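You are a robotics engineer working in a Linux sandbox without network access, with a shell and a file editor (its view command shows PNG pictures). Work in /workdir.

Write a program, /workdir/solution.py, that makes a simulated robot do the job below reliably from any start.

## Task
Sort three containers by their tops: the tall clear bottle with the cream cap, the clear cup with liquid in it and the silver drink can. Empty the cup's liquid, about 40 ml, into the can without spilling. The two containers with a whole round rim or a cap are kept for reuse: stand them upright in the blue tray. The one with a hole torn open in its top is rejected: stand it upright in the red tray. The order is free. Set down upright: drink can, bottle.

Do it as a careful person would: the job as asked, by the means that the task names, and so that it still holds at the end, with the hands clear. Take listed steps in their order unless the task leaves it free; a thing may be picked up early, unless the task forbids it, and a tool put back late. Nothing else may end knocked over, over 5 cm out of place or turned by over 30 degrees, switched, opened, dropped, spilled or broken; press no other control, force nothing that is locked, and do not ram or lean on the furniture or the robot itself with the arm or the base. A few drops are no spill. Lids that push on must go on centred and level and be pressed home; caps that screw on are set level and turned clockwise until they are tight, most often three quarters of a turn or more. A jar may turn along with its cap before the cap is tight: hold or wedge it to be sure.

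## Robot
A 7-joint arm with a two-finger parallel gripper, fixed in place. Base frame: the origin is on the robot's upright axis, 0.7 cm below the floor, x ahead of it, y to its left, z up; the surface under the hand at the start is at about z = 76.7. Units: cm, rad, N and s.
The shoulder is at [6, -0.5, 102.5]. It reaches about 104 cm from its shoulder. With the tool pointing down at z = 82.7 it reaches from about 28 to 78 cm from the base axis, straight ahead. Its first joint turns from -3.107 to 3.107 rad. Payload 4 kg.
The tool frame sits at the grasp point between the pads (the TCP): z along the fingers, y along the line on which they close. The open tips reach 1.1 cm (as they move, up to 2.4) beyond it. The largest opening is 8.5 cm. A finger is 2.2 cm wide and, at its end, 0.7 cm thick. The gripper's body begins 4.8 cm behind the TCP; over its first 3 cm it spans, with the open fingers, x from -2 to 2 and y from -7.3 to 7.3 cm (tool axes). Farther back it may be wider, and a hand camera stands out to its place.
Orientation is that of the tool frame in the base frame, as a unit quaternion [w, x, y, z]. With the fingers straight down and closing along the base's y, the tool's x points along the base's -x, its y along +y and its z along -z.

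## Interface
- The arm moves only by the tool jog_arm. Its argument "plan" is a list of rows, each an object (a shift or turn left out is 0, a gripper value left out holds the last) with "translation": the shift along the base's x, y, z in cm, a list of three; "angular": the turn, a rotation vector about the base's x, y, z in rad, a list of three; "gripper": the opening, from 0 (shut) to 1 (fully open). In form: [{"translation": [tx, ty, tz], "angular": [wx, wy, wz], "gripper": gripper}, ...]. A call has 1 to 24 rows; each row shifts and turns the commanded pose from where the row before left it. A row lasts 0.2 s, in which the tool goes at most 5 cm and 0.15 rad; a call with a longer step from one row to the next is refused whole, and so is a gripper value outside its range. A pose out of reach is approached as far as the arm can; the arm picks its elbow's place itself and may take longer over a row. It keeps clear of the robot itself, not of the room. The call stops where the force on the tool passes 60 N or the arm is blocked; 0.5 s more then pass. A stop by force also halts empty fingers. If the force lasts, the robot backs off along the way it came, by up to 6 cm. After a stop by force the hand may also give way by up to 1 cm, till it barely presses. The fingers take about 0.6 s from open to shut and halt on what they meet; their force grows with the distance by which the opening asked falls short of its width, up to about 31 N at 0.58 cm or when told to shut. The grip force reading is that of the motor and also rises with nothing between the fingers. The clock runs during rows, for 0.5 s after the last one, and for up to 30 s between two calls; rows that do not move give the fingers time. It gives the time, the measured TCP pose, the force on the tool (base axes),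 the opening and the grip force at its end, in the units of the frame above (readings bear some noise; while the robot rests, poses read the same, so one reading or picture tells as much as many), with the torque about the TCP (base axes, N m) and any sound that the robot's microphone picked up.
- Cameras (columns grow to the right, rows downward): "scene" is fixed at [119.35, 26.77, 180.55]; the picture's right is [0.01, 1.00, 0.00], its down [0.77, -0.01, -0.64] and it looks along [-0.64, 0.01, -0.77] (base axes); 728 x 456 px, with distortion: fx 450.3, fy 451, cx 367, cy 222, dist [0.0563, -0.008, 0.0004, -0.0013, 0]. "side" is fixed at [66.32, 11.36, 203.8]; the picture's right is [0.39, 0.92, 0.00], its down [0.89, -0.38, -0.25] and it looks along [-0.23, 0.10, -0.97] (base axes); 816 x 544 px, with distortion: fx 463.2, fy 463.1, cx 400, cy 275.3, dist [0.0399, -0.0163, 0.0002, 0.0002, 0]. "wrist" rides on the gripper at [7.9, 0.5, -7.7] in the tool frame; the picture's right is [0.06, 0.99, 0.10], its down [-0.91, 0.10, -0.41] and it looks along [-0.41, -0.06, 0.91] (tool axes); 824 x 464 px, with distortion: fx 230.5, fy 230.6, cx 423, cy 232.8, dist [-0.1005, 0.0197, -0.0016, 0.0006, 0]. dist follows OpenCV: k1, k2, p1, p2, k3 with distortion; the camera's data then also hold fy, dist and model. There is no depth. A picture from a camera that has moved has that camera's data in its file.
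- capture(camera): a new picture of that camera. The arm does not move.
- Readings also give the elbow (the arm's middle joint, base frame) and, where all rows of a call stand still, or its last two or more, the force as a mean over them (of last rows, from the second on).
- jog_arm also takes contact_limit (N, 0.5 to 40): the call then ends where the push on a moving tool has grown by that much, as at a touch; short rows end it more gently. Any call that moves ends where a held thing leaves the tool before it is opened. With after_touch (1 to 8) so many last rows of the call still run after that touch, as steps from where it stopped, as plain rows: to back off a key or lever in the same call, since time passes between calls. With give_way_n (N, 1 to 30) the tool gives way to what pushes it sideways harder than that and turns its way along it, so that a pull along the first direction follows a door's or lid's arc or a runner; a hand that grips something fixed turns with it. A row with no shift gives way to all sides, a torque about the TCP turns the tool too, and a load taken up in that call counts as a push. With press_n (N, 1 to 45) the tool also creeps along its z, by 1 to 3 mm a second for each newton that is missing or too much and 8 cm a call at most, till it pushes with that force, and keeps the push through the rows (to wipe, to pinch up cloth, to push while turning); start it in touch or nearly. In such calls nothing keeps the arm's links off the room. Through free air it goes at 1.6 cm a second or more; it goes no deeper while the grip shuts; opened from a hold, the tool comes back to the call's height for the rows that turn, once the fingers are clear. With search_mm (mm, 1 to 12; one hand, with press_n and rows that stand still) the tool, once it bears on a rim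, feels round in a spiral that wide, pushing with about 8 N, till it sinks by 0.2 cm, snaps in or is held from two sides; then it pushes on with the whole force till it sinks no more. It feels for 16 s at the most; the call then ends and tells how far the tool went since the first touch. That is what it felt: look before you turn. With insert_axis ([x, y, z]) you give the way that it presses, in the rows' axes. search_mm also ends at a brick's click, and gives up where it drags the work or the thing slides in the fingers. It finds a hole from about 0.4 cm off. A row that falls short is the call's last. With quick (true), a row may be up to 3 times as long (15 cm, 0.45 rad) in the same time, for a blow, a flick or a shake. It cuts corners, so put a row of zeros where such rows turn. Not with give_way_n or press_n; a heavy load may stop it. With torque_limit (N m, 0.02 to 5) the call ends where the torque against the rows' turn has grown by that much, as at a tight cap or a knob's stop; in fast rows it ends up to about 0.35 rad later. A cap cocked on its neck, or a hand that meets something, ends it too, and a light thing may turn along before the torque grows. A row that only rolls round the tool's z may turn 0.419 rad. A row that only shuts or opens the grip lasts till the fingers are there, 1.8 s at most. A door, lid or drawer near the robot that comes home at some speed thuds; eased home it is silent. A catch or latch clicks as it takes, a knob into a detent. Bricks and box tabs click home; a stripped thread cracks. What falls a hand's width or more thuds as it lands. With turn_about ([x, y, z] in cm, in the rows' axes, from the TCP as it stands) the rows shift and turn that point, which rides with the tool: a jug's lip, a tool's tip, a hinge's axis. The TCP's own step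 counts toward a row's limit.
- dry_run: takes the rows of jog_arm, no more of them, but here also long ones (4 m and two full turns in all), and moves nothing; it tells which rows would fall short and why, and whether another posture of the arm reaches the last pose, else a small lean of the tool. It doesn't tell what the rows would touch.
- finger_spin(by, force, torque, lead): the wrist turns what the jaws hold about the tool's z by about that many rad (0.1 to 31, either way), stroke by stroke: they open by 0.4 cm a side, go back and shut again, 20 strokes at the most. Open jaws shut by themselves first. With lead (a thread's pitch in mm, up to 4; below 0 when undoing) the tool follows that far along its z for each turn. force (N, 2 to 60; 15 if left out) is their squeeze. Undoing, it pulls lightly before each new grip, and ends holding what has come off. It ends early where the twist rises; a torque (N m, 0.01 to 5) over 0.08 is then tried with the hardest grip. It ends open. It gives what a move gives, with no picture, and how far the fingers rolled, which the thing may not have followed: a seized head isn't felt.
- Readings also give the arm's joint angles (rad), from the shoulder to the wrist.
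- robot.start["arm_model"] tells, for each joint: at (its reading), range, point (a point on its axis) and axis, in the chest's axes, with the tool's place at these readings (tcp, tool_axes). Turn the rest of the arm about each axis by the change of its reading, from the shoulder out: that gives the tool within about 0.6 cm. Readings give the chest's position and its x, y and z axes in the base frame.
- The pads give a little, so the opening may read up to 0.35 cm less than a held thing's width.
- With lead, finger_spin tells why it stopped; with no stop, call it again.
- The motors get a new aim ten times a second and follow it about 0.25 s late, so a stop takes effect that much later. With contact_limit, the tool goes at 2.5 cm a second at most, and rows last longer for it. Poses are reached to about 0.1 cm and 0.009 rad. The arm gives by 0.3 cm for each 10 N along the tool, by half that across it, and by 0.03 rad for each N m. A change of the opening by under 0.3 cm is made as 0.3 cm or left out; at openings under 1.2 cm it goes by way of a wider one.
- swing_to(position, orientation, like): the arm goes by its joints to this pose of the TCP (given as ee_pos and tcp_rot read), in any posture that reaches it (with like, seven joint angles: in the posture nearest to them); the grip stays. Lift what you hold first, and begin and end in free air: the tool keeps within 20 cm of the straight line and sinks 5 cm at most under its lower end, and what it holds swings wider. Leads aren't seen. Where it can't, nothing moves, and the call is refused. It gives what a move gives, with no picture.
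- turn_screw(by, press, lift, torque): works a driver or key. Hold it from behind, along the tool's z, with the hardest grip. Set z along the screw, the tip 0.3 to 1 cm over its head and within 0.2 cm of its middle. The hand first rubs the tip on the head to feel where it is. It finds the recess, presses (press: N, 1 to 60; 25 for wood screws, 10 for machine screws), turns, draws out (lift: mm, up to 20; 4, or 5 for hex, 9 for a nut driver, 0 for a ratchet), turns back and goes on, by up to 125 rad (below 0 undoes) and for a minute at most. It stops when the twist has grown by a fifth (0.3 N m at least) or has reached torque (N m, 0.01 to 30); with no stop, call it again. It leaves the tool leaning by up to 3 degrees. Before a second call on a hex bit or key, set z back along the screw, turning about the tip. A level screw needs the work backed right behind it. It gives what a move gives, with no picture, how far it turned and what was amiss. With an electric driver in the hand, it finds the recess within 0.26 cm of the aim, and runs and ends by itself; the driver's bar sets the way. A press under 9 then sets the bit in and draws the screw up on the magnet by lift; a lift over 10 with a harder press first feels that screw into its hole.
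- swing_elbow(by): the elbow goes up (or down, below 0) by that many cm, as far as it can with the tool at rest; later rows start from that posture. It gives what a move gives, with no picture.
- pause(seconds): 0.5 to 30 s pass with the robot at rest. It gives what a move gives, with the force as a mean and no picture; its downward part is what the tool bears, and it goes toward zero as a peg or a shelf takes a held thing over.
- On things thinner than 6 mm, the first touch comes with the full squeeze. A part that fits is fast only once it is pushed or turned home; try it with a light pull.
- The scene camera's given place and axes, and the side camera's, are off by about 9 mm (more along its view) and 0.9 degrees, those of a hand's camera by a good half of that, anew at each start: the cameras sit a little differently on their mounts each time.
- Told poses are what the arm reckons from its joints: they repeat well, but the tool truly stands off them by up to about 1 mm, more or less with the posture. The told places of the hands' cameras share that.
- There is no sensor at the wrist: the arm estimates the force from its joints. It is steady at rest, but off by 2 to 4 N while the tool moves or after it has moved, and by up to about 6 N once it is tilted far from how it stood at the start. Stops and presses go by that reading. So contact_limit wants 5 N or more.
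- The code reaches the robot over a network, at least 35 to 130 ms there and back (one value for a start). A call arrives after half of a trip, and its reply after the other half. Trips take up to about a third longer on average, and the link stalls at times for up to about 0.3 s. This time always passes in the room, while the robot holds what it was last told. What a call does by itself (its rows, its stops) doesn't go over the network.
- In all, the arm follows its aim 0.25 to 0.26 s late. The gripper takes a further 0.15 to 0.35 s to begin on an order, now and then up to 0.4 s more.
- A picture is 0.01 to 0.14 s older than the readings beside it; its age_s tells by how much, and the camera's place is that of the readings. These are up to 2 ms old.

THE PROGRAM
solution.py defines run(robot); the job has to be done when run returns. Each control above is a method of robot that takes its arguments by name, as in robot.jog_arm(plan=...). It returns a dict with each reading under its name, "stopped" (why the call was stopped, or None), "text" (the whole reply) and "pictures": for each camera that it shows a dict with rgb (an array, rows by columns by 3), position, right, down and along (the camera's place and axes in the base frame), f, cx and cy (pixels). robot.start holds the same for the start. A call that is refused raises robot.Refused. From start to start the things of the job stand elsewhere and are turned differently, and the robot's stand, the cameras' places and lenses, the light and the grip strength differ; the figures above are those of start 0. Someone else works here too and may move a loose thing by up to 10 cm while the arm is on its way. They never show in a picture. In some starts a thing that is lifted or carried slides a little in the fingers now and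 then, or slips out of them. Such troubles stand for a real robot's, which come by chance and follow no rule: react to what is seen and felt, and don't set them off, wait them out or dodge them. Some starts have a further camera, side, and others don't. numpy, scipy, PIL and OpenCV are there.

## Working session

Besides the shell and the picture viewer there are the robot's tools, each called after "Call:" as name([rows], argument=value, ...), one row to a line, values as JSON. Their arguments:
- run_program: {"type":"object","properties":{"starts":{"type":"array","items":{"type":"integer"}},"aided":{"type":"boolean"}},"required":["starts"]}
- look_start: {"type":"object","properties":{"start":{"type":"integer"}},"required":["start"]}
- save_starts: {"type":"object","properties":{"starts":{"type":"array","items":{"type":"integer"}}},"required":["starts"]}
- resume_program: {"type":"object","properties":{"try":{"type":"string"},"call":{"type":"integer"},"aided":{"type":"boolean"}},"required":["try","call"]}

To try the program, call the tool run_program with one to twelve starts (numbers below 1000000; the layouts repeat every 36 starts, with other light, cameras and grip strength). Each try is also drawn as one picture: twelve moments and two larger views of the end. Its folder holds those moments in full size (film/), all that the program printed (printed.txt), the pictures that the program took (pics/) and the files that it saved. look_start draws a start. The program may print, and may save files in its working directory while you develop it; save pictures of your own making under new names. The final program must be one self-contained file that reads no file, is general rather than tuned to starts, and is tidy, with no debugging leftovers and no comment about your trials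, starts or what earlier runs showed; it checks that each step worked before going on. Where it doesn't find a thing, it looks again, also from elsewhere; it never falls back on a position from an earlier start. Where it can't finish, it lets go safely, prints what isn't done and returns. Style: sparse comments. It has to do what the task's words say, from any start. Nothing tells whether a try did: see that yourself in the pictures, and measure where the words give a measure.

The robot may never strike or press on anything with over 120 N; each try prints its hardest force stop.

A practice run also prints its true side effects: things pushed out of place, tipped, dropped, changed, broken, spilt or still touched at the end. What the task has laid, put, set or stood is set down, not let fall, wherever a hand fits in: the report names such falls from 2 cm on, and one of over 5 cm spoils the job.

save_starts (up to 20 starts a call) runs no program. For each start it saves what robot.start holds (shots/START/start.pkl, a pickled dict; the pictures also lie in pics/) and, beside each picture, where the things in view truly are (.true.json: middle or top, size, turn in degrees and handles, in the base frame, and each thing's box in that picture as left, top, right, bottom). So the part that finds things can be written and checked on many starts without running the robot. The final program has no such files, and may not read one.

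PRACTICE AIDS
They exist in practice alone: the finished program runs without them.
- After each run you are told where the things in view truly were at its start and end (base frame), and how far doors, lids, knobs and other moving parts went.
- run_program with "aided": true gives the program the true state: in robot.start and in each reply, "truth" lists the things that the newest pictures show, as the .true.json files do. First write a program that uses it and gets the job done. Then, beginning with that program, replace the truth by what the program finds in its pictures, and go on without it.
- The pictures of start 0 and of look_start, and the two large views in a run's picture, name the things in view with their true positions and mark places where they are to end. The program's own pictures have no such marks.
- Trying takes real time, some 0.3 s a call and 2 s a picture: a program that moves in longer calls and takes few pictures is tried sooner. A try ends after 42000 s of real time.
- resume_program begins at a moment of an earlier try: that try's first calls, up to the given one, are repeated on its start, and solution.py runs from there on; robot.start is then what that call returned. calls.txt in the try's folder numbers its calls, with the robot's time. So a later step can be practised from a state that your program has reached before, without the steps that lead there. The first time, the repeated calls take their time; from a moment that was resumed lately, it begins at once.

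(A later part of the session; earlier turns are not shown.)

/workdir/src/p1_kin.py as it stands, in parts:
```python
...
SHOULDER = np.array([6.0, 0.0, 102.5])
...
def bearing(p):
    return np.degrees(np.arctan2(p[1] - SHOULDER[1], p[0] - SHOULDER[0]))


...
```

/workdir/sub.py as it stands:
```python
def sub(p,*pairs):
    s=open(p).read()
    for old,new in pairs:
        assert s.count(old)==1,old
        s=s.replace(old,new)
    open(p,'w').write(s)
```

```bash
cd /workdir && cat mk.sh && cat src/exp8.py && wc -l src/p*.py && cat src/p3_job.py
```

```text
cat src/p0_head.py src/p1_kin.py src/p2_vis.py src/p2b_find.py src/p3_job.py > lib.py
if [ "$1" = final ]; then cp lib.py solution.py; else cat lib.py src/dev.py > solution.py; fi


def _home(job,home):
    b=job.bottle;b.pitches=(35,)
    try: job.pick(b)
    finally: b.pitches=(45,15,25,35,55,70)
    st=job.enter(job.drops(b,home));job.touch_down(st.poses[-1][0]);job.stand(b,home.copy())
def _job_run(job):
    arm,b=job.arm,job.bottle
    job.survey();home=b.top.copy();job.clearing=job.cup.top,job.can.top;job.emptied=True
    for th in(job.cup,job.can)*3:
        if not job.is_sorted(th): job.attempt(job.sort,th)
    rng=np.random.default_rng(int(home[0]*1e4))
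    for k,fall in enumerate(wrap(rng.permutation([-100,-30,30,100])+rng.uniform(-30,30,4))):
        SPY.log('TIP',round(fall))
        for _ in range(3):
            if b.top is not None and norm((b.top-home)[:2])>2: job.attempt(_home,job,home)
        if b.top is None: break
        h=bearing(home)+0.32*fall;d=level(bearing(home)+fall);R=tool(h,25);p=home-6*UP+(abs(fall)>110)*2.5*level(h)
        try: job.enter(stations([(x,R) for x in(p-8*d+20*UP,p-8*d,p+8*d)],0,h,25))
        except Trouble: continue
        arm.grip(2.5 if abs(fall)<45 else 0)
        arm.move(p-8*d);arm.move(p+8*d,step=2.5);job.rise();arm.grip(OPEN);b.top=home.copy()
        job.attempt(job.look_for,b)
        for _ in range(5):
            if job.trays[0].top is None: job.attempt(job.survey)
            if not job.is_sorted(b): job.attempt(job.sort,b)
        print('fall',round(fall),job.is_sorted(b))
        if not job.is_sorted(b): break
    arm.swing(np.array([30,0,140.]),tool(0,-20),np.array([0,-.5,0,1.5,0,0,0.]))
Job.run=_job_run
  106 src/p0_head.py
  219 src/p1_kin.py
  140 src/p2_vis.py
  219 src/p2b_find.py
  581 src/p3_job.py
 1265 total


# ---------------------------------------------------------------- the job

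# Camera places (bearing, distance from the shoulder, height over the bench) with the hand's turn and pitch.
SURVEY = [(-90, 42, 50, 40, 70), (-70, 44, 36, 70, 30), (-50, 45, 50, -50, 90), (-15, 42, 34, 55, 62),
          (5, 52, 40, 0, 100), (25, 42, 52, -50, 60), (45, 45, 36, -75, 25), (65, 44, 48, 30, 80),
          (50, 68, 50, -25, 42), (22, 68, 48, 20, 42), (-6, 68, 50, -15, 42), (-34, 68, 48, 20, 42),
          (-62, 68, 50, -20, 42), (-90, 68, 48, 20, 42)]
LOOK_TILT, FULL_TILT = 38, 102
FAN = 18  # how far the hand turns either way about a frail thing to feel its width
CAP_SEAT, BODY_SEAT = (0.7, 0, 1.3), (0.5, 0, 13.5)  # the two holds on a lying bottle
BODY_GRIPS = list(product(range(-30, 31, 5), range(-55, -14, 10)))


class Job:
    def __init__(self, robot):
        self.robot, self.arm = robot, Arm(robot)
        self.trays = blue, red = Tray("blue tray", (-1, 0.5, 0.5)), Tray("red tray", (1, -1, 0))
        self.cup = Thing("cup", blue, rings=((0, 3.47), (5.9, 2.75), (4.3, 2.97)), girth=3.5, height=6.05,
                         seat=(-0.45, 0, 2.15), width=6.85, pitches=(48, 40, 56))
        self.can = Thing("can", red, rings=((0, 2.6),), girth=2.9, height=14.6,
                         seat=(0.4, 0, 2.9), width=5.4, pitches=(58, 50, 66, 42), frail=True)
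        self.bottle = Thing("bottle", blue, rings=((0, 1.61),), girth=3.4, height=18.05,
                            seat=(0, 0, 1.4), width=3.2, pitches=(45, 15, 25, 35, 55, 70))
        self.things = self.cup, self.can, self.bottle
        self.mount = np.zeros(6)
        self.bench = 76.0
        self.surveys = 0
        self.hole = self.clearing = self.lost = None
        self.emptied = False
        self.held = self.pitch = self.seat = self.opening = None

    # ------------------------------------------------------------ planning

    def others(self, *but):
        return [item for item in self.things + self.trays
                if item.top is not None and item is not self.held and item not in but]

    def crowding(self, poses, opening, *but):
        """A cost for how near the hand comes to anything; infinite where it might touch."""
        balls = hand_balls(opening)
        points = np.array([p + balls[:, :3] @ R.T for p, R in poses])
        gaps = [points[..., 2] - self.bench + 1,
                norm(points[..., :2] - SHOULDER[:2]) - 6 + np.maximum(0, points[..., 2] - SHOULDER[2] - 10)]
        for item in self.others(*but):
            aside = np.abs(item.outside(points) + 0.25) - 0.3 if item in self.trays else item.outside(points)
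            gaps.append(np.hypot(np.maximum(aside, 0), np.maximum(points[..., 2] - item.top[2], 0)))
        gap = (np.min(gaps, 0) - balls[:, 3]).min()
        return np.inf if gap < 0.25 else 2 * max(0, 1 / gap - 0.5)

    def carry_height(self, thing):
        tallest = max([self.bench + 14] + [item.top[2] for item in self.others(thing)])
        return tallest + 2.5 + thing.height - thing.seat[2]

    def drops(self, thing, top, back=0):
        """Stations that come from `back` behind and then straight down to hold the thing with its top at `top`."""
        seat, pitches = (self.seat, [self.pitch]) if self.held else (thing.seat, thing.pitches)
        found = []
        for pitch, turn in product(pitches, range(-130, 131, 10)):
            heading = bearing(top) + turn
            low = top - rot_z(np.radians(heading)) @ seat
            high = np.r_[low[:2], self.carry_height(thing)]
            way = [high - s * back * level(heading) for s in (1, 0.5)] + list(np.linspace(high, low, 9))
            poses = [(p, tool(heading, pitch)) for p in way]
            cost = self.crowding(poses, OPEN, thing) + (turn / 110) ** 4 + abs(pitch - thing.pitches[0]) / 30
            if thing.frail and top is thing.top:
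                fan = [thing.grasp(heading + aside, pitch) for aside in (-FAN, FAN)]
                cost += self.crowding(fan, thing.width + 1, thing)
            found += stations(poses, cost, heading, pitch)
        return found

    def places(self, thing):
        tray, found = thing.tray, []
        shared = sum(other.tray is tray for other in self.things) > 1
        for shift in (-4.6, 4.6) if shared else (0,):
            top = tray.top + shift * level(tray.heading) + (thing.height - tray.depth) * UP
            if all(norm((other.top - top)[:2]) > other.girth + thing.girth + 0.4
                   for other in self.others(thing, *self.trays)):
                found += self.drops(thing, top, back=18)
        return found

    def pour_pose(self, heading, pitch, seat, tilt, gap=0.8):
        """The hand's pose with the cup's lip over the hole and its wall `gap` from the can."""
        can, cup, ahead = self.can, self.cup, level(heading)
        aim = 0.8 * self.hole - 0.35 * ahead
        inset = aim @ ahead + np.sqrt(can.girth ** 2 - norm(np.cross(aim, ahead)) ** 2)
        wall = np.radians(max(0, 84 - tilt))
        rise = min(inset * np.tan(wall) + gap / np.cos(wall), (cup.height + 1) * np.sin(wall) + gap)
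        lip = rot_z(np.radians(heading)) @ rot_y(np.radians(tilt)) @ np.add(seat, [cup.radius, 0, 0])
        return can.top + aim + rise * UP - lip, tool(heading, pitch + tilt)

    def pours(self):
        cup, found = self.cup, []
        for pitch, turn in product([self.pitch] if self.held else cup.pitches, range(-150, 151, 10)):
            heading = bearing(self.can.top) + turn
            behind = np.r_[(self.can.top - 13 * level(heading))[:2], self.carry_height(cup)]
            poses = [(behind, tool(heading, pitch))]
            poses += [self.pour_pose(heading, pitch, cup.seat, tilt) for tilt in np.linspace(10, FULL_TILT, 7)]
            far_hole = 1 + unit(self.hole) @ level(heading)
            found += stations(poses, self.crowding(poses, cup.width, cup) + 0.7 * far_hole, heading, pitch)
        return found

    def outlooks(self, item):
        """Stations with two places from which the camera sees the item."""
        far = norm((item.top - SHOULDER)[:2]) > 62
        pitch = self.pitch or (40 if far else 70)
        size = 12 if item in self.trays else 4
        backs = (size + 14, size + 6) if self.held else (8 if far else 2,)
        found = []
        for back, turn in product(backs, range(-120, 121, 20)):
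            heading, poses = bearing(item.top) + turn, []
            for side in (-1, 1):
                R = tool(heading - 12 * side, pitch)
                p = item.top - back * level(heading) + 6 * side * level(heading + 90) + (18 + size) * UP - R @ CAMERA
                p[2] = self.carry_height(self.held) if self.held else max(p[2], self.bench + 24)
                poses.append((p, R))
            found += stations(poses, self.crowding(poses, OPEN) + (back < backs[0]), heading, pitch)
        return found

    def side_grips(self, middle, heading, slope, grips):
        """Stations that come down on the lying bottle; a grip is a heading and pitch as if it stood."""
        bottle, found = self.bottle, []
        lie = rot_z(np.radians(heading)) @ rot_y(np.arctan2(1, slope))
        for lean, pitch in grips:
            turned, R = lie @ rot_z(np.radians(lean)), lie @ tool(lean, pitch)
            low = middle + turned @ (bottle.height / 2 * UP - (CAP_SEAT if pitch > 0 else BODY_SEAT))
            near = low - 6 * turned[:, 0]
            inward = 0.6 * max(0, norm((near - SHOULDER)[:2]) - 68) * level(bearing(near))
            way = np.r_[near[:2], self.bench + 34] - inward, near + 8 * UP, near, low
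            poses = [(p, R) for p in way]
            cost = self.crowding(poses, OPEN, bottle) + 3 * (1 + R[2, 2]) + (lean / 45) ** 2 + (pitch < 0)
            found += stations(poses, cost, lean, pitch)
        return found

    def beds(self):
        """For each grip on the fallen bottle, stations that lay or stand it where the cup and the can stood."""
        bottle, (foot, along), found = self.bottle, self.clearing, {}

        def free(points):
            return all(item.outside(points).min() > bottle.girth + 1 for item in self.others())

        for heading in along + np.array([-20, 0, 20, 160, 180, 200]):
            if free(foot + np.linspace(-8, 8, 5)[:, None] * level(heading)):
                for bed in self.side_grips(foot + (bottle.girth - 0.8) * UP, heading, 0, BODY_GRIPS):
                    found.setdefault(bed.grip, []).append(bed)
        for bed, lean in product(self.drops(bottle, foot + bottle.height * UP), range(-50, 51, 10)):
            if bed.pitch < 40 and free(foot):
                found.setdefault((lean, bed.pitch), []).append(bed)
        return found

    # ------------------------------------------------------------ moving

    def lose_hold(self):
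        thing, self.held, self.pitch = self.held, None, None
        thing.top = np.r_[self.arm.p[:2], thing.top[2]]
        raise Trouble(f"the {thing.name} slipped out of the fingers")

    def check_hold(self):
        """Trouble if the fingers are empty; a light hold that has gone slack is tightened, once."""
        arm = self.arm
        if self.held is None:
            return
        if self.opening is None:
            if arm.squeeze < 2 and arm.feel() < 1:
                self.lose_hold()
        elif arm.squeeze < 0.7 and arm.feel() < 0.45:
            arm.grip(self.opening - 0.3)
            self.opening = None
            self.check_hold()
            self.see_seat(self.look())

    def go(self, move, *args, **options):
        """Make a move, and take it up again where it ended only because the load shifted."""
        for _ in range(3):
            there = move(*args, **options)
            slipped = self.arm.slipped
            self.check_hold()
            if there:
                return
            if not slipped:
                break
        raise Trouble("the arm was stopped on its way")

    def enter(self, choices, *later):
        """Go to the best station among `choices`, with an eye to the stations that follow."""
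        arm, laden = self.arm, self.pitch is not None
        for _ in range(10):
            ranked = rank(arm.joints, [choices, *later], laden) or rank(arm.joints, [choices], laden)
            if not ranked:
                break
            station = ranked[0]
            there = arm.swing(*station.poses[0], station.joints[0], self.pitch)
            blocked = arm.reading["stopped"] and not arm.slipped
            self.check_hold()
            if there and arm.reaches(station.poses[1:]):
                return station
            if blocked:
                break
            choices = [choice for choice in choices if choice is not station]
        raise Trouble("the arm found no way there")

    def rise(self):
        arm = self.arm
        if self.pitch:
            self.go(arm.move, np.r_[arm.p[:2], self.carry_height(self.held)], tool(heading_of(arm.R), self.pitch))
        else:
            arm.move(np.r_[arm.p[:2], max(arm.p[2] + 3, self.bench + 27)])

    # ------------------------------------------------------------ looking

    def look(self):
        self.arm.rest()
        picture = self.robot.capture(camera="wrist")["pictures"]["wrist"]
        p, R = self.arm.measured()
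        hidden = [np.r_[p + R @ ball[:3], ball[3] + 0.25]
                  for ball in hand_balls(self.arm.reading["grip_width"]) if ball[2] > -8]
        if self.held:
            turn = R @ tool(0, self.pitch).T
            hidden += [np.r_[p + turn @ ball[:3], ball[3]] for ball in self.held.balls(self.seat)]
        return View(picture, hidden, self.mount)

    def look_from(self, places):
        """Views from those of the camera's places, each with the hand's heading and pitch, that the arm reaches."""
        views = []
        for eye, heading, pitch in places:
            R = tool(heading, pitch)
            with suppress(Trouble):
                self.enter(stations([(eye - R @ CAMERA, R)], 0, heading, pitch))
                views.append(self.look())
        return views

    def see_tray(self, tray, views, middle, reach):
        standing = [ball for thing in self.others(*self.trays) for ball in thing.balls(thing.top)]
        found = find_tray(tray, [replace(view, hidden=view.hidden + standing) for view in views], middle, reach)
        if found:
            tray.top, tray.heading, tray.half = found.top, found.heading, found.half
        return found is not None

    def see_seat(self, view):
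        """Measure how the held thing sits in the fingers; gives the view in the axes of the upright hand."""
        p, R = self.arm.measured()
        turn = tool(0, self.pitch) @ R.T
        upright = {key: turn @ view.picture[key] for key in ("right", "down", "along")}
        view = View({**view.picture, **upright, "position": turn @ (view.picture["position"] - p)}, [], self.mount)
        seat = find_seat(self.held, view, self.seat)
        if seat is None:
            raise Trouble(f"the {self.held.name} sits askew in the fingers")
        self.seat = seat
        return view

    def inspect(self, item):
        """Find a thing or tray anew around its last place; its place is None afterwards if it is not there."""
< truncated line 294 >
        views = [self.look()]
        self.go(self.arm.move, *station.poses[1])
        views.append(self.look())
        if item in self.trays:
            if not self.see_tray(item, views, item.top, 14):
                item.top = None
            return views
        before, item.top = item.top, None
        for top in sightings(item, views, np.r_[before[:2], self.bench], 14, 0.54):
            if abs(top[2] - before[2]) < 0.6:
                top = fit_ring(views, np.r_[top[:2], before[2]], item.radius, (0.001, 0.3))
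            if item is self.can:
                self.hole = find_hole(views, top)
            if item is not self.can or self.hole is not None or self.emptied:
                item.top = top
                break
        return views

    def look_for(self, item):
        if item is self.bottle:
            self.lost = item.top
        self.inspect(item)
        if item.top is None:
            raise Trouble(f"the {item.name} is no longer where it stood")

    def see_fallen(self):
        """The middle, heading and slope of the bottle where it lies on its side."""
        match = self.lost
        for reach in (32, 8):
            foot = np.r_[match[:2], self.bench]
            views = self.look_from((foot - 20 * level(heading) + 34 * UP, heading, 42)
                                   for heading in bearing(foot) + np.arange(-125, 126, 25))
            match, quality = find_fallen(views, foot, reach)
        if quality < 0.49:
            self.lost = (self.lost + self.clearing[0]) / 2
            raise Trouble("the bottle was not found, standing or lying")
        self.lost = match[:3]
        return match[:3], *match[3:]

    def recalibrate(self, views):
        """Correct the camera's mount, then find the trays and with them the bench's height."""
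        self.mount = calibrate(views)
        views = [replace(view, mount=self.mount) for view in views]
        for tray in self.trays:
            if not self.see_tray(tray, views, np.array([30, 0, self.bench + tray.height]), 80):
                tray.top = None
        self.bench = np.mean([tray.top[2] - tray.height for tray in self.others(*self.things)] or self.bench)
        return views

    def survey(self):
        """Look over the whole bench, each time from other places, and find the trays and the missing containers."""
        twist = (0, 14, -14)[self.surveys]
        self.surveys += 1
        places = [(np.r_[(SHOULDER + out * level(way + twist))[:2], self.bench + height], way + twist + turn, pitch)
                  for way, out, height, turn, pitch in SURVEY]
        views = self.recalibrate([self.look()] + self.look_from(places))
        missing, close = [thing for thing in reversed(self.things) if thing.top is None], []
        for thing in missing:
            for top in sightings(thing, views, np.array([38, -5, self.bench]), 85, 0.38)[:3]:
                thing.top = top
                if self.outlooks(thing):
                    close += self.inspect(thing)
                else:
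                    thing.top = None
                if thing.top is not None:
                    break
        views = self.recalibrate(views + close)
        for thing in missing:
            if thing.top is not None:
                thing.top = fit_top(thing, views, thing.top, self.bench)

    # ------------------------------------------------------------ handling

    def approach(self, thing):
        """Bring the open fingers round the thing, looking at it on the way down; None if it is not there."""
        arm = self.arm
        later = [self.pours()] if thing is self.cup and not self.emptied else []
        station = self.enter(self.drops(thing, thing.top), *later, self.places(thing))
        offset = station.poses[-1][0] - thing.top
        for rise, step in ((thing.seat[2] + 3.5, 1.5), (0, 0.6)):
            top = spot_thing(thing, self.look(), thing.top, 1.2)
            if top is None or not arm.move(top + offset + rise * UP, step=step, contact_limit=10):
                arm.move(station.poses[0][0])
                return None
            thing.top = top
        return station

    def clasp(self, width):
        arm = self.arm
        arm.grip(width + 0.5, width - 0.65)
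        self.opening = None
        return arm.squeeze > 5 and abs(arm.reading["grip_width"] - width) < 0.6

    def pinch(self, thing, station, turn, opening):
        """The squeeze on the thing at this opening, with the hand turned about it."""
        arm = self.arm
        arm.grip(opening + 0.5)
        if not arm.move(*thing.grasp(station.heading + np.clip(turn, -FAN, FAN), station.pitch)):
            return 0.0
        arm.grip(opening)
        return arm.feel()

    def ease_on(self, thing, station):
        """Feel for a frail thing's widest diameter and hold it lightly there; a millimetre more may crush it."""
        fan, turns = np.linspace(-FAN, FAN, 9), np.arange(3 - FAN, FAN - 2)
        weights = np.exp(-((turns[:, None] - fan) / 7) ** 2)
        tries = (0, 1.5), (0, 1), (0, 1), (-5, 1), (5, 1), (-10, 1), (10, 1), (0, 0.7)
        for opening in thing.width + np.linspace(0.2, -0.3, 6):
            felt = [min(self.pinch(thing, station, turn, opening), 1) for turn in fan]
            firm = weights @ felt / weights.sum(1).max()
            if firm.max() > 0.35:
                self.opening, best = opening, turns[firm.argmax()]
                if any(self.pinch(thing, station, best + aside, opening) > least for aside, least in tries):
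                    return True
                if max(felt) > 0.8:
                    break
        return False

    def pick(self, thing):
        for _ in range(3):
            station = self.approach(thing)
            if station and (self.ease_on(thing, station) if thing.frail else self.clasp(thing.width)):
                self.held, self.pitch, self.seat = thing, station.pitch, np.array(thing.seat)
                self.go(self.arm.move, self.arm.p + 2 * UP, step=0.5)
                self.rise()
                return
            self.arm.grip(OPEN)
            self.rise()
            self.look_for(thing)
        raise Trouble(f"the {thing.name} could not be gripped")

    def tip(self, heading, tilt, rate, gap=0.8):
        """Tilt the cup about its lip to `tilt`, by `rate` degrees a row."""
        arm = self.arm
        now = np.degrees(np.arctan2(-arm.R[2, 2], arm.R[:, 2] @ level(heading))) - self.pitch
        off = arm.p - self.pour_pose(heading, self.pitch, self.seat, now, gap)[0]
        poses = []
        for s in np.linspace(0, 1, int(max(abs(tilt - now) / rate, norm(off) / 0.4)) + 2)[1:]:
            p, R = self.pour_pose(heading, self.pitch, self.seat, now + s * (tilt - now), gap)
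            poses.append((p + (1 - s) ** 2 * off, R))
        return arm.follow(poses)

    def line_up(self):
        """Bring the cup over the can, tilted just short of pouring; None if the can is not there."""
        station = self.enter(self.pours(), self.places(self.cup))
        for close in (False, True):
            view = self.look()
            self.see_seat(view)
            top = spot_thing(self.can, view, self.can.top, 1.5)
            if top is None:
                self.go(self.arm.move, *station.poses[0])
                return None
            self.can.top = top
            if not close:
                pose = self.pour_pose(station.heading, self.pitch, self.seat, LOOK_TILT, 1.8)
                self.go(self.arm.move, *pose, step=0.7)
        return station

    def pour(self):
        cup = self.cup
        for _ in range(3):
            station = self.line_up()
            if station is None:
                self.look_for(self.can)
                continue
            self.go(self.tip, station.heading, 45, 1.5)
            self.go(self.tip, station.heading, 90, 1.95)
            self.go(self.tip, station.heading, FULL_TILT, 2.5)
            self.arm.rest(2)
            self.go(self.tip, station.heading, LOOK_TILT, 4, gap=1.8)
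            self.go(self.arm.move, *station.poses[0])
            view = self.see_seat(self.look())
            if best_place(cup.rings[2:], [view], self.seat, 0.4)[0] < 0.58:
                self.emptied, cup.rings = True, cup.rings[:2]
                across = self.can.top - cup.top
                self.clearing = np.r_[(cup.top + across / 2)[:2], self.bench], bearing(SHOULDER + across)
                return
        raise Trouble("the cup could not be emptied into the can")

    def touch_down(self, low):
        """Lower the held thing towards the hand's place `low` until it bears on something; gives how far above."""
        arm = self.arm
        self.go(arm.move, low + 5 * UP, contact_limit=12)
        heights = np.r_[4.55:1.2:8j, 1:-0.4 if self.held.frail else -1.6:16j]
        if arm.follow([(low + z * UP, arm.R) for z in heights], contact_limit=6) and not self.held.frail:
            raise Trouble(f"the {self.held.name} met nothing to stand on")
        return arm.p[2] - low[2]

    def release(self):
        self.arm.grip(min(self.arm.reading["grip_width"] + 0.7, OPEN), OPEN)
        self.held = self.pitch = None
        self.rise()

    def stand(self, thing, top):
        """Let go of the thing and see whether it stands at `top`."""
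        thing.top = top
        self.release()
        top = spot_thing(thing, self.look(), top, 2)
        if top is None:
            self.look_for(thing)
        else:
            thing.top = top

    def place(self, thing):
        tray, early = thing.tray, None
        for _ in range(5):
            before = tray.ends
            station = self.enter(self.places(thing))
            if not self.see_tray(tray, [self.look()], tray.top, 12):
                self.look_for(tray)
                station = self.enter(self.places(thing))
            elif max(norm(tray.ends - end).min() for end in before) > 0.9:
                continue
            low = station.poses[-1][0]
            self.go(self.arm.move, *station.poses[2])
            above = self.touch_down(low)
            if above < 1.2 or (early is not None and above > early - 0.5):
                middle = low + rot_z(np.radians(station.heading)) @ self.seat
                return self.stand(thing, np.r_[middle[:2], tray.top[2] - tray.depth + thing.height])
            early = above
            self.rise()
        raise Trouble(f"the {thing.name} could not be stood in the {tray.name}")

    def creep(self, poses):
        """Go through the poses until something is touched; whether the hand came near the last one."""
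        with suppress(Trouble):
            for pose in poses:
                self.go(self.arm.move, *pose, step=0.4, contact_limit=7)
        return norm(self.arm.p - poses[-1][0]) < 1

    def climb(self, station):
        for p, R in station.poses[-2::-1]:
            if p[2] > self.arm.p[2]:
                self.go(self.arm.move, p, R, step=1)

    def stand_up(self):
        """Stand the fallen bottle up by its cap; if that is out of reach, first fetch it nearer by its body."""
        arm, bottle, beds = self.arm, self.bottle, self.beds()
        for _ in range(4):
            station = self.enter([replace(grip, cost=grip.cost + min(bed.cost for bed in beds[grip.grip]) / 2)
                                  for grip in self.side_grips(*self.see_fallen(), beds)])
            width = bottle.width if station.pitch > 0 else 2 * bottle.girth - 0.1
            arm.grip(width + 1.6)
            if self.creep(station.poses[1:]) and self.clasp(width):
                self.held, self.seat = bottle, np.array(CAP_SEAT)
                bottle.top = self.clearing[0] + bottle.height * UP
                self.climb(station)
                station = self.enter(beds[station.grip])
                if station.pitch > 0:
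                    self.pitch = station.pitch
                    self.touch_down(station.poses[-1][0])
                    return self.stand(bottle, bottle.top)
                self.creep(station.poses[1:])
                self.held, bottle.top, self.lost = None, None, arm.p
            else:
                beds = {grip: beds[grip] for grip in beds if norm(np.subtract(grip, station.grip)) > 25}
            arm.grip(width + 0.6, width + 1.6)
            self.climb(station)
            arm.grip(OPEN)
        raise Trouble("the fallen bottle could not be stood up")

    def let_go(self):
        """After trouble: stand a held thing where it came from, or else where the hand is, and clear the hand."""
        thing, arm = self.held, self.arm
        with suppress(Trouble):
            if self.pitch:
                self.rise()
                station = self.enter(self.drops(thing, thing.top))
                self.touch_down(station.poses[-1][0])
                self.release()
        if self.held:
            below = thing.height - self.seat[2] if self.pitch else thing.girth
            self.creep([(np.r_[arm.p[:2], self.bench + below - 1], arm.R)])
            self.release()
        arm.grip(OPEN)
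        self.rise()

    # ------------------------------------------------------------ the whole

    def is_sorted(self, thing):
        return (thing.top is not None and thing.tray.top is not None and (self.emptied or thing is not self.cup)
                and thing.tray.outside(thing.top) < 1 - thing.girth)

    def sort(self, thing):
        pouring = thing is self.cup and not self.emptied
        if thing is self.bottle and thing.top is None and self.lost is not None and self.clearing:
            self.stand_up()
        for item in [thing, thing.tray] + [self.can] * pouring:
            if item.top is None:
                raise Trouble(f"the {item.name} was not found standing on the bench")
        self.pick(thing)
        if pouring:
            self.pour()
        self.place(thing)

    def check(self, thing):
        views = self.inspect(thing)
        self.see_tray(thing.tray, views, thing.tray.top, 12)

    def attempt(self, step, *args):
        try:
            step(*args)
        except (Trouble, self.robot.Refused) as trouble:
            print(f"Trouble: {trouble}.")
            self.let_go()

    def run(self):
        for _ in range(2):
            for thing, _ in product(self.things, range(4)):
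                if len(self.others()) < 5 and self.surveys < 3:
                    self.attempt(self.survey)
                if not self.is_sorted(thing):
                    self.attempt(self.sort, thing)
            for thing in filter(self.is_sorted, reversed(self.things)):
                self.attempt(self.check, thing)
            if all(map(self.is_sorted, self.things)):
                break
        self.rise()
        if not self.emptied:
            print("Not done: the cup has not been emptied into the can.")
        for thing in self.things:
            if not self.is_sorted(thing):
                print(f"Not done: the {thing.name} does not stand in the {thing.tray.name}.")


def run(robot):
    Job(robot).run()
```

```bash
cd /workdir && python3 - <<'E'
from sub import sub
sub('src/exp8.py',("job.clearing=job.cup.top,job.can.top;","ac=job.can.top-job.cup.top;job.clearing=np.r_[(job.cup.top+ac/2)[:2],job.bench],bearing(SHOULDER+ac);"))
E
sh mk.sh && cat src/exp8.py >> solution.py && python3 -c "import ast;ast.parse(open('solution.py').read())" && cat src/p0_head.py src/p1_kin.py
```

```text
"""Empty the cup into the can, then stand cup and bottle in the blue tray and the can in the red one.

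Lengths are in cm; headings, pitches and tilts are in degrees.
"""
from contextlib import suppress
from dataclasses import dataclass, field, replace
from itertools import combinations, product

import cv2
import numpy as np
from scipy.optimize import least_squares
from scipy.sparse import coo_matrix
from scipy.sparse.csgraph import connected_components
from scipy.spatial.transform import Rotation

UP = np.array([0.0, 0.0, 1.0])


class Trouble(Exception):
    """A step did not work out."""


@dataclass(eq=False)
class Tray:
    """A tray, placed by the middle of its rim and the heading of its long side."""
    name: str
    colour: tuple  # weights of log red, green and blue that set it off
    half: np.ndarray = field(default_factory=lambda: np.array([10.45, 7.2]))
    height: float = 4.0
    depth: float = 3.55
    top: np.ndarray = None
    heading: float = 0.0

    @property
    def ends(self):
        return self.top + self.half[0] * level(self.heading + np.array([0, 180]))

    def outside(self, points):
        """Level distance beyond the rim; negative inside."""
        d = np.abs(((points - self.top) @ rot_z(np.radians(self.heading)))[..., :2]) - self.half
        return norm(np.maximum(d, 0)) + np.minimum(d.max(-1), 0)


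@dataclass(eq=False)
class Thing:
    """An upright round container, placed by the middle of its top."""
    name: str
    tray: Tray
    rings: tuple  # (depth below the top, radius) of its round edges, the top first
    girth: float
    height: float
    seat: tuple  # its top when held: ahead of, beside and above the TCP
    width: float
    pitches: tuple  # of the fingers, the best first
    frail: bool = False
    top: np.ndarray = None

    @property
    def radius(self):
        return self.rings[0][1]

    def outside(self, points):
        return norm((points - self.top)[..., :2]) - self.girth

    def grasp(self, heading, pitch):
        return self.top - rot_z(np.radians(heading)) @ self.seat, tool(heading, pitch)

    def balls(self, top):
        return [np.r_[top - depth * UP, min(self.girth, self.radius + 0.4 * depth) + 0.2]
                for depth in np.arange(0.8, self.height - 2, 1.5)]


def norm(v):
    return np.linalg.norm(v, axis=-1)


def unit(v):
    return v / np.maximum(norm(v), 1e-9)[..., None]


def wrap(degrees):
    return (degrees + 180) % 360 - 180


def level(heading):
    a = np.radians(heading)
    return np.stack([np.cos(a), np.sin(a), np.zeros_like(a)], -1)


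def axis_turn(angle, i, j):
    m = np.zeros(np.shape(angle) + (3, 3))
    m[..., 3 - i - j, 3 - i - j] = 1
    m[..., i, i] = m[..., j, j] = np.cos(angle)
    m[..., j, i] = np.sin(angle)
    m[..., i, j] = -np.sin(angle)
    return m


def rot_z(angle):
    return axis_turn(angle, 0, 1)


def rot_y(angle):
    return axis_turn(angle, 2, 0)


# ---------------------------------------------------------------- the arm

SHOULDER = np.array([6.0, 0.0, 102.5])
UPPER_ARM, FOREARM, HAND = 42.08, 31.44, 30.95
JOINT_ENDS = np.array([3.054, 2.199, 3.054, 2.531, 3.054, 2.042, 3.054])
ELBOW_TWISTS = np.linspace(-1.05, 1.05, 15)
MAST = np.array([-7.0, 17.5])
CAMERA = np.array([7.9, 0.0, -7.8])
OPEN = 8.5
HALF_ROLL = np.diag([-1.0, -1.0, 1.0])


def bearing(p):
    return np.degrees(np.arctan2(p[1] - SHOULDER[1], p[0] - SHOULDER[0]))


def tool(heading, pitch):
    """Tool axes for fingers that point `pitch` below the level and close level, the camera on top."""
    return rot_z(np.radians(heading)) @ rot_y(np.radians(90.0 + pitch)) @ HALF_ROLL


def heading_of(R):
    return np.degrees(np.arctan2(R[..., 0, 1], -R[..., 1, 1]))


def forward(q):
    upper = rot_z(q[..., 0]) @ rot_y(q[..., 1])
    fore = upper @ rot_z(-q[..., 2]) @ rot_y(q[..., 3])
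    hand = fore @ rot_z(-q[..., 4]) @ rot_y(q[..., 5]) @ rot_z(-q[..., 6]) @ HALF_ROLL
    return SHOULDER + UPPER_ARM * upper[..., 2] + FOREARM * fore[..., 2] + HAND * hand[..., 2], hand


def postures(poses):
    """Joint angles and their strain for each pose, over the elbow twists and both bends of the wrist."""
    p, R = (np.array(x)[:, None] for x in zip(*poses))
    wrist = p - HAND * R[..., 2] - SHOULDER
    span, out = norm(wrist), np.maximum(norm(wrist[..., :2]), 1e-6)
    q4 = np.arccos(np.clip((span ** 2 - UPPER_ARM ** 2 - FOREARM ** 2) / (2 * UPPER_ARM * FOREARM), -1, 1))
    q3 = np.tile(ELBOW_TWISTS, 2)
    bend = np.repeat([1, -1], len(ELBOW_TWISTS))
    skew = np.arcsin(np.clip(FOREARM * np.sin(q4) * np.sin(q3) / out, -1, 1))
    q1 = np.arctan2(wrist[..., 1], wrist[..., 0]) + skew
    q2 = (np.arctan2(out * np.cos(skew), wrist[..., 2])
          - np.arctan2(FOREARM * np.sin(q4) * np.cos(q3), UPPER_ARM + FOREARM * np.cos(q4)))
    upper = rot_z(q1) @ rot_y(q2)
    m = np.swapaxes(upper @ rot_z(-q3) @ rot_y(q4), -1, -2) @ R @ HALF_ROLL
    q5 = -np.arctan2(bend * m[..., 1, 2], bend * m[..., 0, 2])
    q6 = bend * np.arccos(np.clip(m[..., 2, 2], -1, 1))
    q7 = -np.arctan2(bend * m[..., 2, 1], -bend * m[..., 2, 0])
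    q = np.stack(np.broadcast_arrays(q1, q2, q3, q4, q5, q6, q7), -1)

    margin = JOINT_ENDS - np.abs(q)
    margin[..., 3] = np.minimum(2 * margin[..., 3], q4 - 0.2)
    elbow = SHOULDER + UPPER_ARM * upper[..., 2]
    strain = (3 * (np.maximum(0, 1 - margin / 0.6) ** 2).sum(-1) + 0.5 * q3 ** 2
              + np.maximum(0, 1 - np.abs(q6) / 0.35) + np.maximum(0, 2 - out / 10))
    barred = (margin.min(-1) < 0.1) | (np.abs(skew) > 1.1) | (out < 10) | (elbow[..., 2] < SHOULDER[2] + 3)
    for share, room in ((0, 12), (0.5, 10), (1, 14)):
        barred |= norm((elbow + share * (SHOULDER + wrist - elbow))[..., :2] - MAST) < room
    return q, np.where(barred, np.inf, strain)


@dataclass(eq=False)
class Station:
    """Poses that the arm can run through in one posture."""
    poses: list
    joints: np.ndarray
    cost: float
    heading: float
    pitch: float

    @property
    def grip(self):
        return self.heading, self.pitch


def stations(poses, cost, heading, pitch):
    if not np.isfinite(cost):
        return []
    q, strain = postures(poses)
    jump = np.abs(np.diff(q, axis=0)).max((0, 2), initial=0)
    total = np.where(jump < 1.0, cost + strain.max(0) + jump, np.inf)
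    best = total.reshape(-1, 5).argmin(1) + np.arange(0, len(total), 5)
    return [Station(poses, q[:, k], total[k], heading, pitch) for k in best if np.isfinite(total[k])]


def swing_cost(q0, q1, laden):
    cost = 0.15 * np.abs(q1 - q0).sum(-1)
    if not laden:
        return cost
    upright = forward(q0)[1][..., 2, :]
    cosine = np.min([(forward(q0 + s * (q1 - q0))[1][..., 2, :] * upright).sum(-1) for s in (0.25, 0.5, 0.75)], 0)
    lean = np.degrees(np.arccos(np.clip(cosine, -1, 1)))
    return np.where(lean < 30, cost + lean / 15, np.inf)


def rank(q, stages, laden):
    """The first stage's stations from which a held thing can go on through the later stages, best first."""
    if not all(stages):
        return []
    ahead = np.array([s.cost for s in stages[-1]])
    for here, there in zip(stages[-2::-1], stages[:0:-1]):
        entries, pitches = np.array([s.joints[0] for s in there]), np.array([s.pitch for s in there])
        ahead = np.array([s.cost + np.min(swing_cost(s.joints[0], entries[pitches == s.pitch], True)
                                          + ahead[pitches == s.pitch], initial=np.inf) for s in here])
    ahead = ahead + swing_cost(q, np.array([s.joints[0] for s in stages[0]]), laden)
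    return [stages[0][k] for k in np.argsort(ahead) if np.isfinite(ahead[k])]


def hand_balls(opening):
    """Balls (x, y, z, radius) in the tool frame that cover fingers, gripper, camera and wrist."""
    h = opening / 2
    finger = [(h + 0.35, z, 0.45) for z in (2.1 - 0.27 * h, 0.3, -0.7, -1.8)]
    finger += [(h + 1.0, -3.2, 1.0), (0.6 * h + 3.2, -5.0, 1.4), (0.4 * h + 4.1, -7.0, 1.5), (3.8, -9.0, 2.2)]
    balls = [(x, side * y, z, r) for y, z, r in finger for x in (-0.7, 0.7) for side in (-1, 1)]
    balls += [(x, y, -5.9, 1.1) for x in (-1, 1) for y in (-3, -1, 1, 3)]
    balls += [(0, 0, -12, 4.2), (0, 0, -17, 4.8), (0, 0, -22, 5), (0, 0, -27, 5.2), (0, 0, -32, 6),
              (7.9, 0, -8.7, 2.2), (5.5, 2.5, -18, 2.5), (5.5, -2.5, -18, 2.5)]
    return np.array(balls)


class Arm:
    """The robot's controls; keeps the commanded pose, on which the rows build."""

    def __init__(self, robot):
        self.robot = robot
        self.reading = robot.start
        self.p, self.R = self.measured()

    @property
    def joints(self):
        return np.array(self.reading["joint angles"])

    @property
    def squeeze(self):
        return self.reading["grip_force"]

    @property
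    def slipped(self):
        return "left the tool" in (self.reading["stopped"] or "")

    def measured(self):
        w, x, y, z = self.reading["tcp_rot"]
        return np.array(self.reading["ee_pos"], float), Rotation.from_quat([x, y, z, w]).as_matrix()

    def arrived(self, p, R):
        at, axes = self.measured()
        there = (not self.reading["stopped"] and norm(at - p) < 0.5
                 and Rotation.from_matrix(R @ axes.T).magnitude() < 0.04)
        self.p, self.R = (p, R) if there else (at, axes)
        return there

    def rows(self, poses):
        before = [(self.p, self.R)] + poses[:-1]
        return [{"translation": (p - p0).tolist(), "angular": Rotation.from_matrix(R @ R0.T).as_rotvec().tolist()}
                for (p0, R0), (p, R) in zip(before, poses)]

    def reaches(self, poses):
        return not poses or "fall short" not in self.robot.dry_run(plan=self.rows(poses))["text"]

    def follow(self, poses, **options):
        for k in range(0, len(poses), 24):
            part = poses[k:k + 24]
            self.reading = self.robot.jog_arm(plan=self.rows(part), **options)
            if not self.arrived(*part[-1]):
                return False
        return True

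    def line(self, p, R, step, arc=0.0):
        """Poses that ease in and out on the way to a pose, straight or bent by `arc` rad round the shoulder."""
        shift = SHOULDER + rot_z(-arc) @ (p - SHOULDER) - self.p
        turn = Rotation.from_matrix(rot_z(-arc) @ R @ self.R.T).as_rotvec()
        count = int(max((norm(shift) + 80 * abs(arc)) / step, (norm(turn) + abs(arc)) / 0.09)) + 2
        shares = (1 - np.cos(np.linspace(0, np.pi, count + 1)[1:])) / 2
        return [(SHOULDER + rot_z(s * arc) @ (self.p + s * shift - SHOULDER),
                 rot_z(s * arc) @ Rotation.from_rotvec(s * turn).as_matrix() @ self.R) for s in shares]

    def move(self, p, R=None, step=1.5, **options):
        return self.follow(self.line(p, self.R if R is None else R, step), **options)

    def sweep(self, p, R):
        poses = self.line(p, R, 2.8, np.radians(wrap(bearing(p) - bearing(self.p))))
        return self.reaches(poses[::-(len(poses) // 24 + 1)][::-1]) and self.follow(poses)

    def swing(self, p, R, q, pitch=None, splits=3):
        """Go by the joints, in legs short enough to hold the height and, with `pitch`, a held thing upright."""
        shares = np.array([[0.25], [0.5], [0.75]])
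        way, axes = forward(self.joints + shares * (q - self.joints))
        off = way - (self.p + shares * (p - self.p))
        leans = pitch is not None and (axes[:, 2] @ R[2]).min() < np.cos(np.radians(7))
        if splits and (leans or off[:, 2].min() < -1.5 or norm(off).max() > 12):
            via = way[1] - off[1, 2] * UP, axes[1] if pitch is None else tool(heading_of(axes[1]), pitch)
            (choices,), (strain,) = postures([via])
            gap = np.where(np.isfinite(strain), norm(choices - (self.joints + q) / 2), np.inf)
            if gap.min() < 1.2:
                return (self.swing(*via, choices[gap.argmin()], pitch, splits - 1)
                        and self.swing(p, R, q, pitch, splits - 1))
        x, y, z, w = Rotation.from_matrix(R).as_quat().tolist()
        try:
            self.reading = self.robot.swing_to(position=p.tolist(), orientation=[w, x, y, z], like=q.tolist())
        except self.robot.Refused:
            return self.sweep(p, R)
        return self.arrived(p, R)

    def grip(self, *openings):
        for opening in openings:
            self.reading = self.robot.jog_arm(plan=[{"gripper": float(opening) / OPEN}, {}, {}])

    def rest(self, seconds=0.5):
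        self.reading = self.robot.pause(seconds=seconds)

    def feel(self):
        """The squeeze as the mean of three readings."""
        total = self.squeeze
        for _ in range(2):
            self.rest()
            total += self.squeeze
        return total / 3
```

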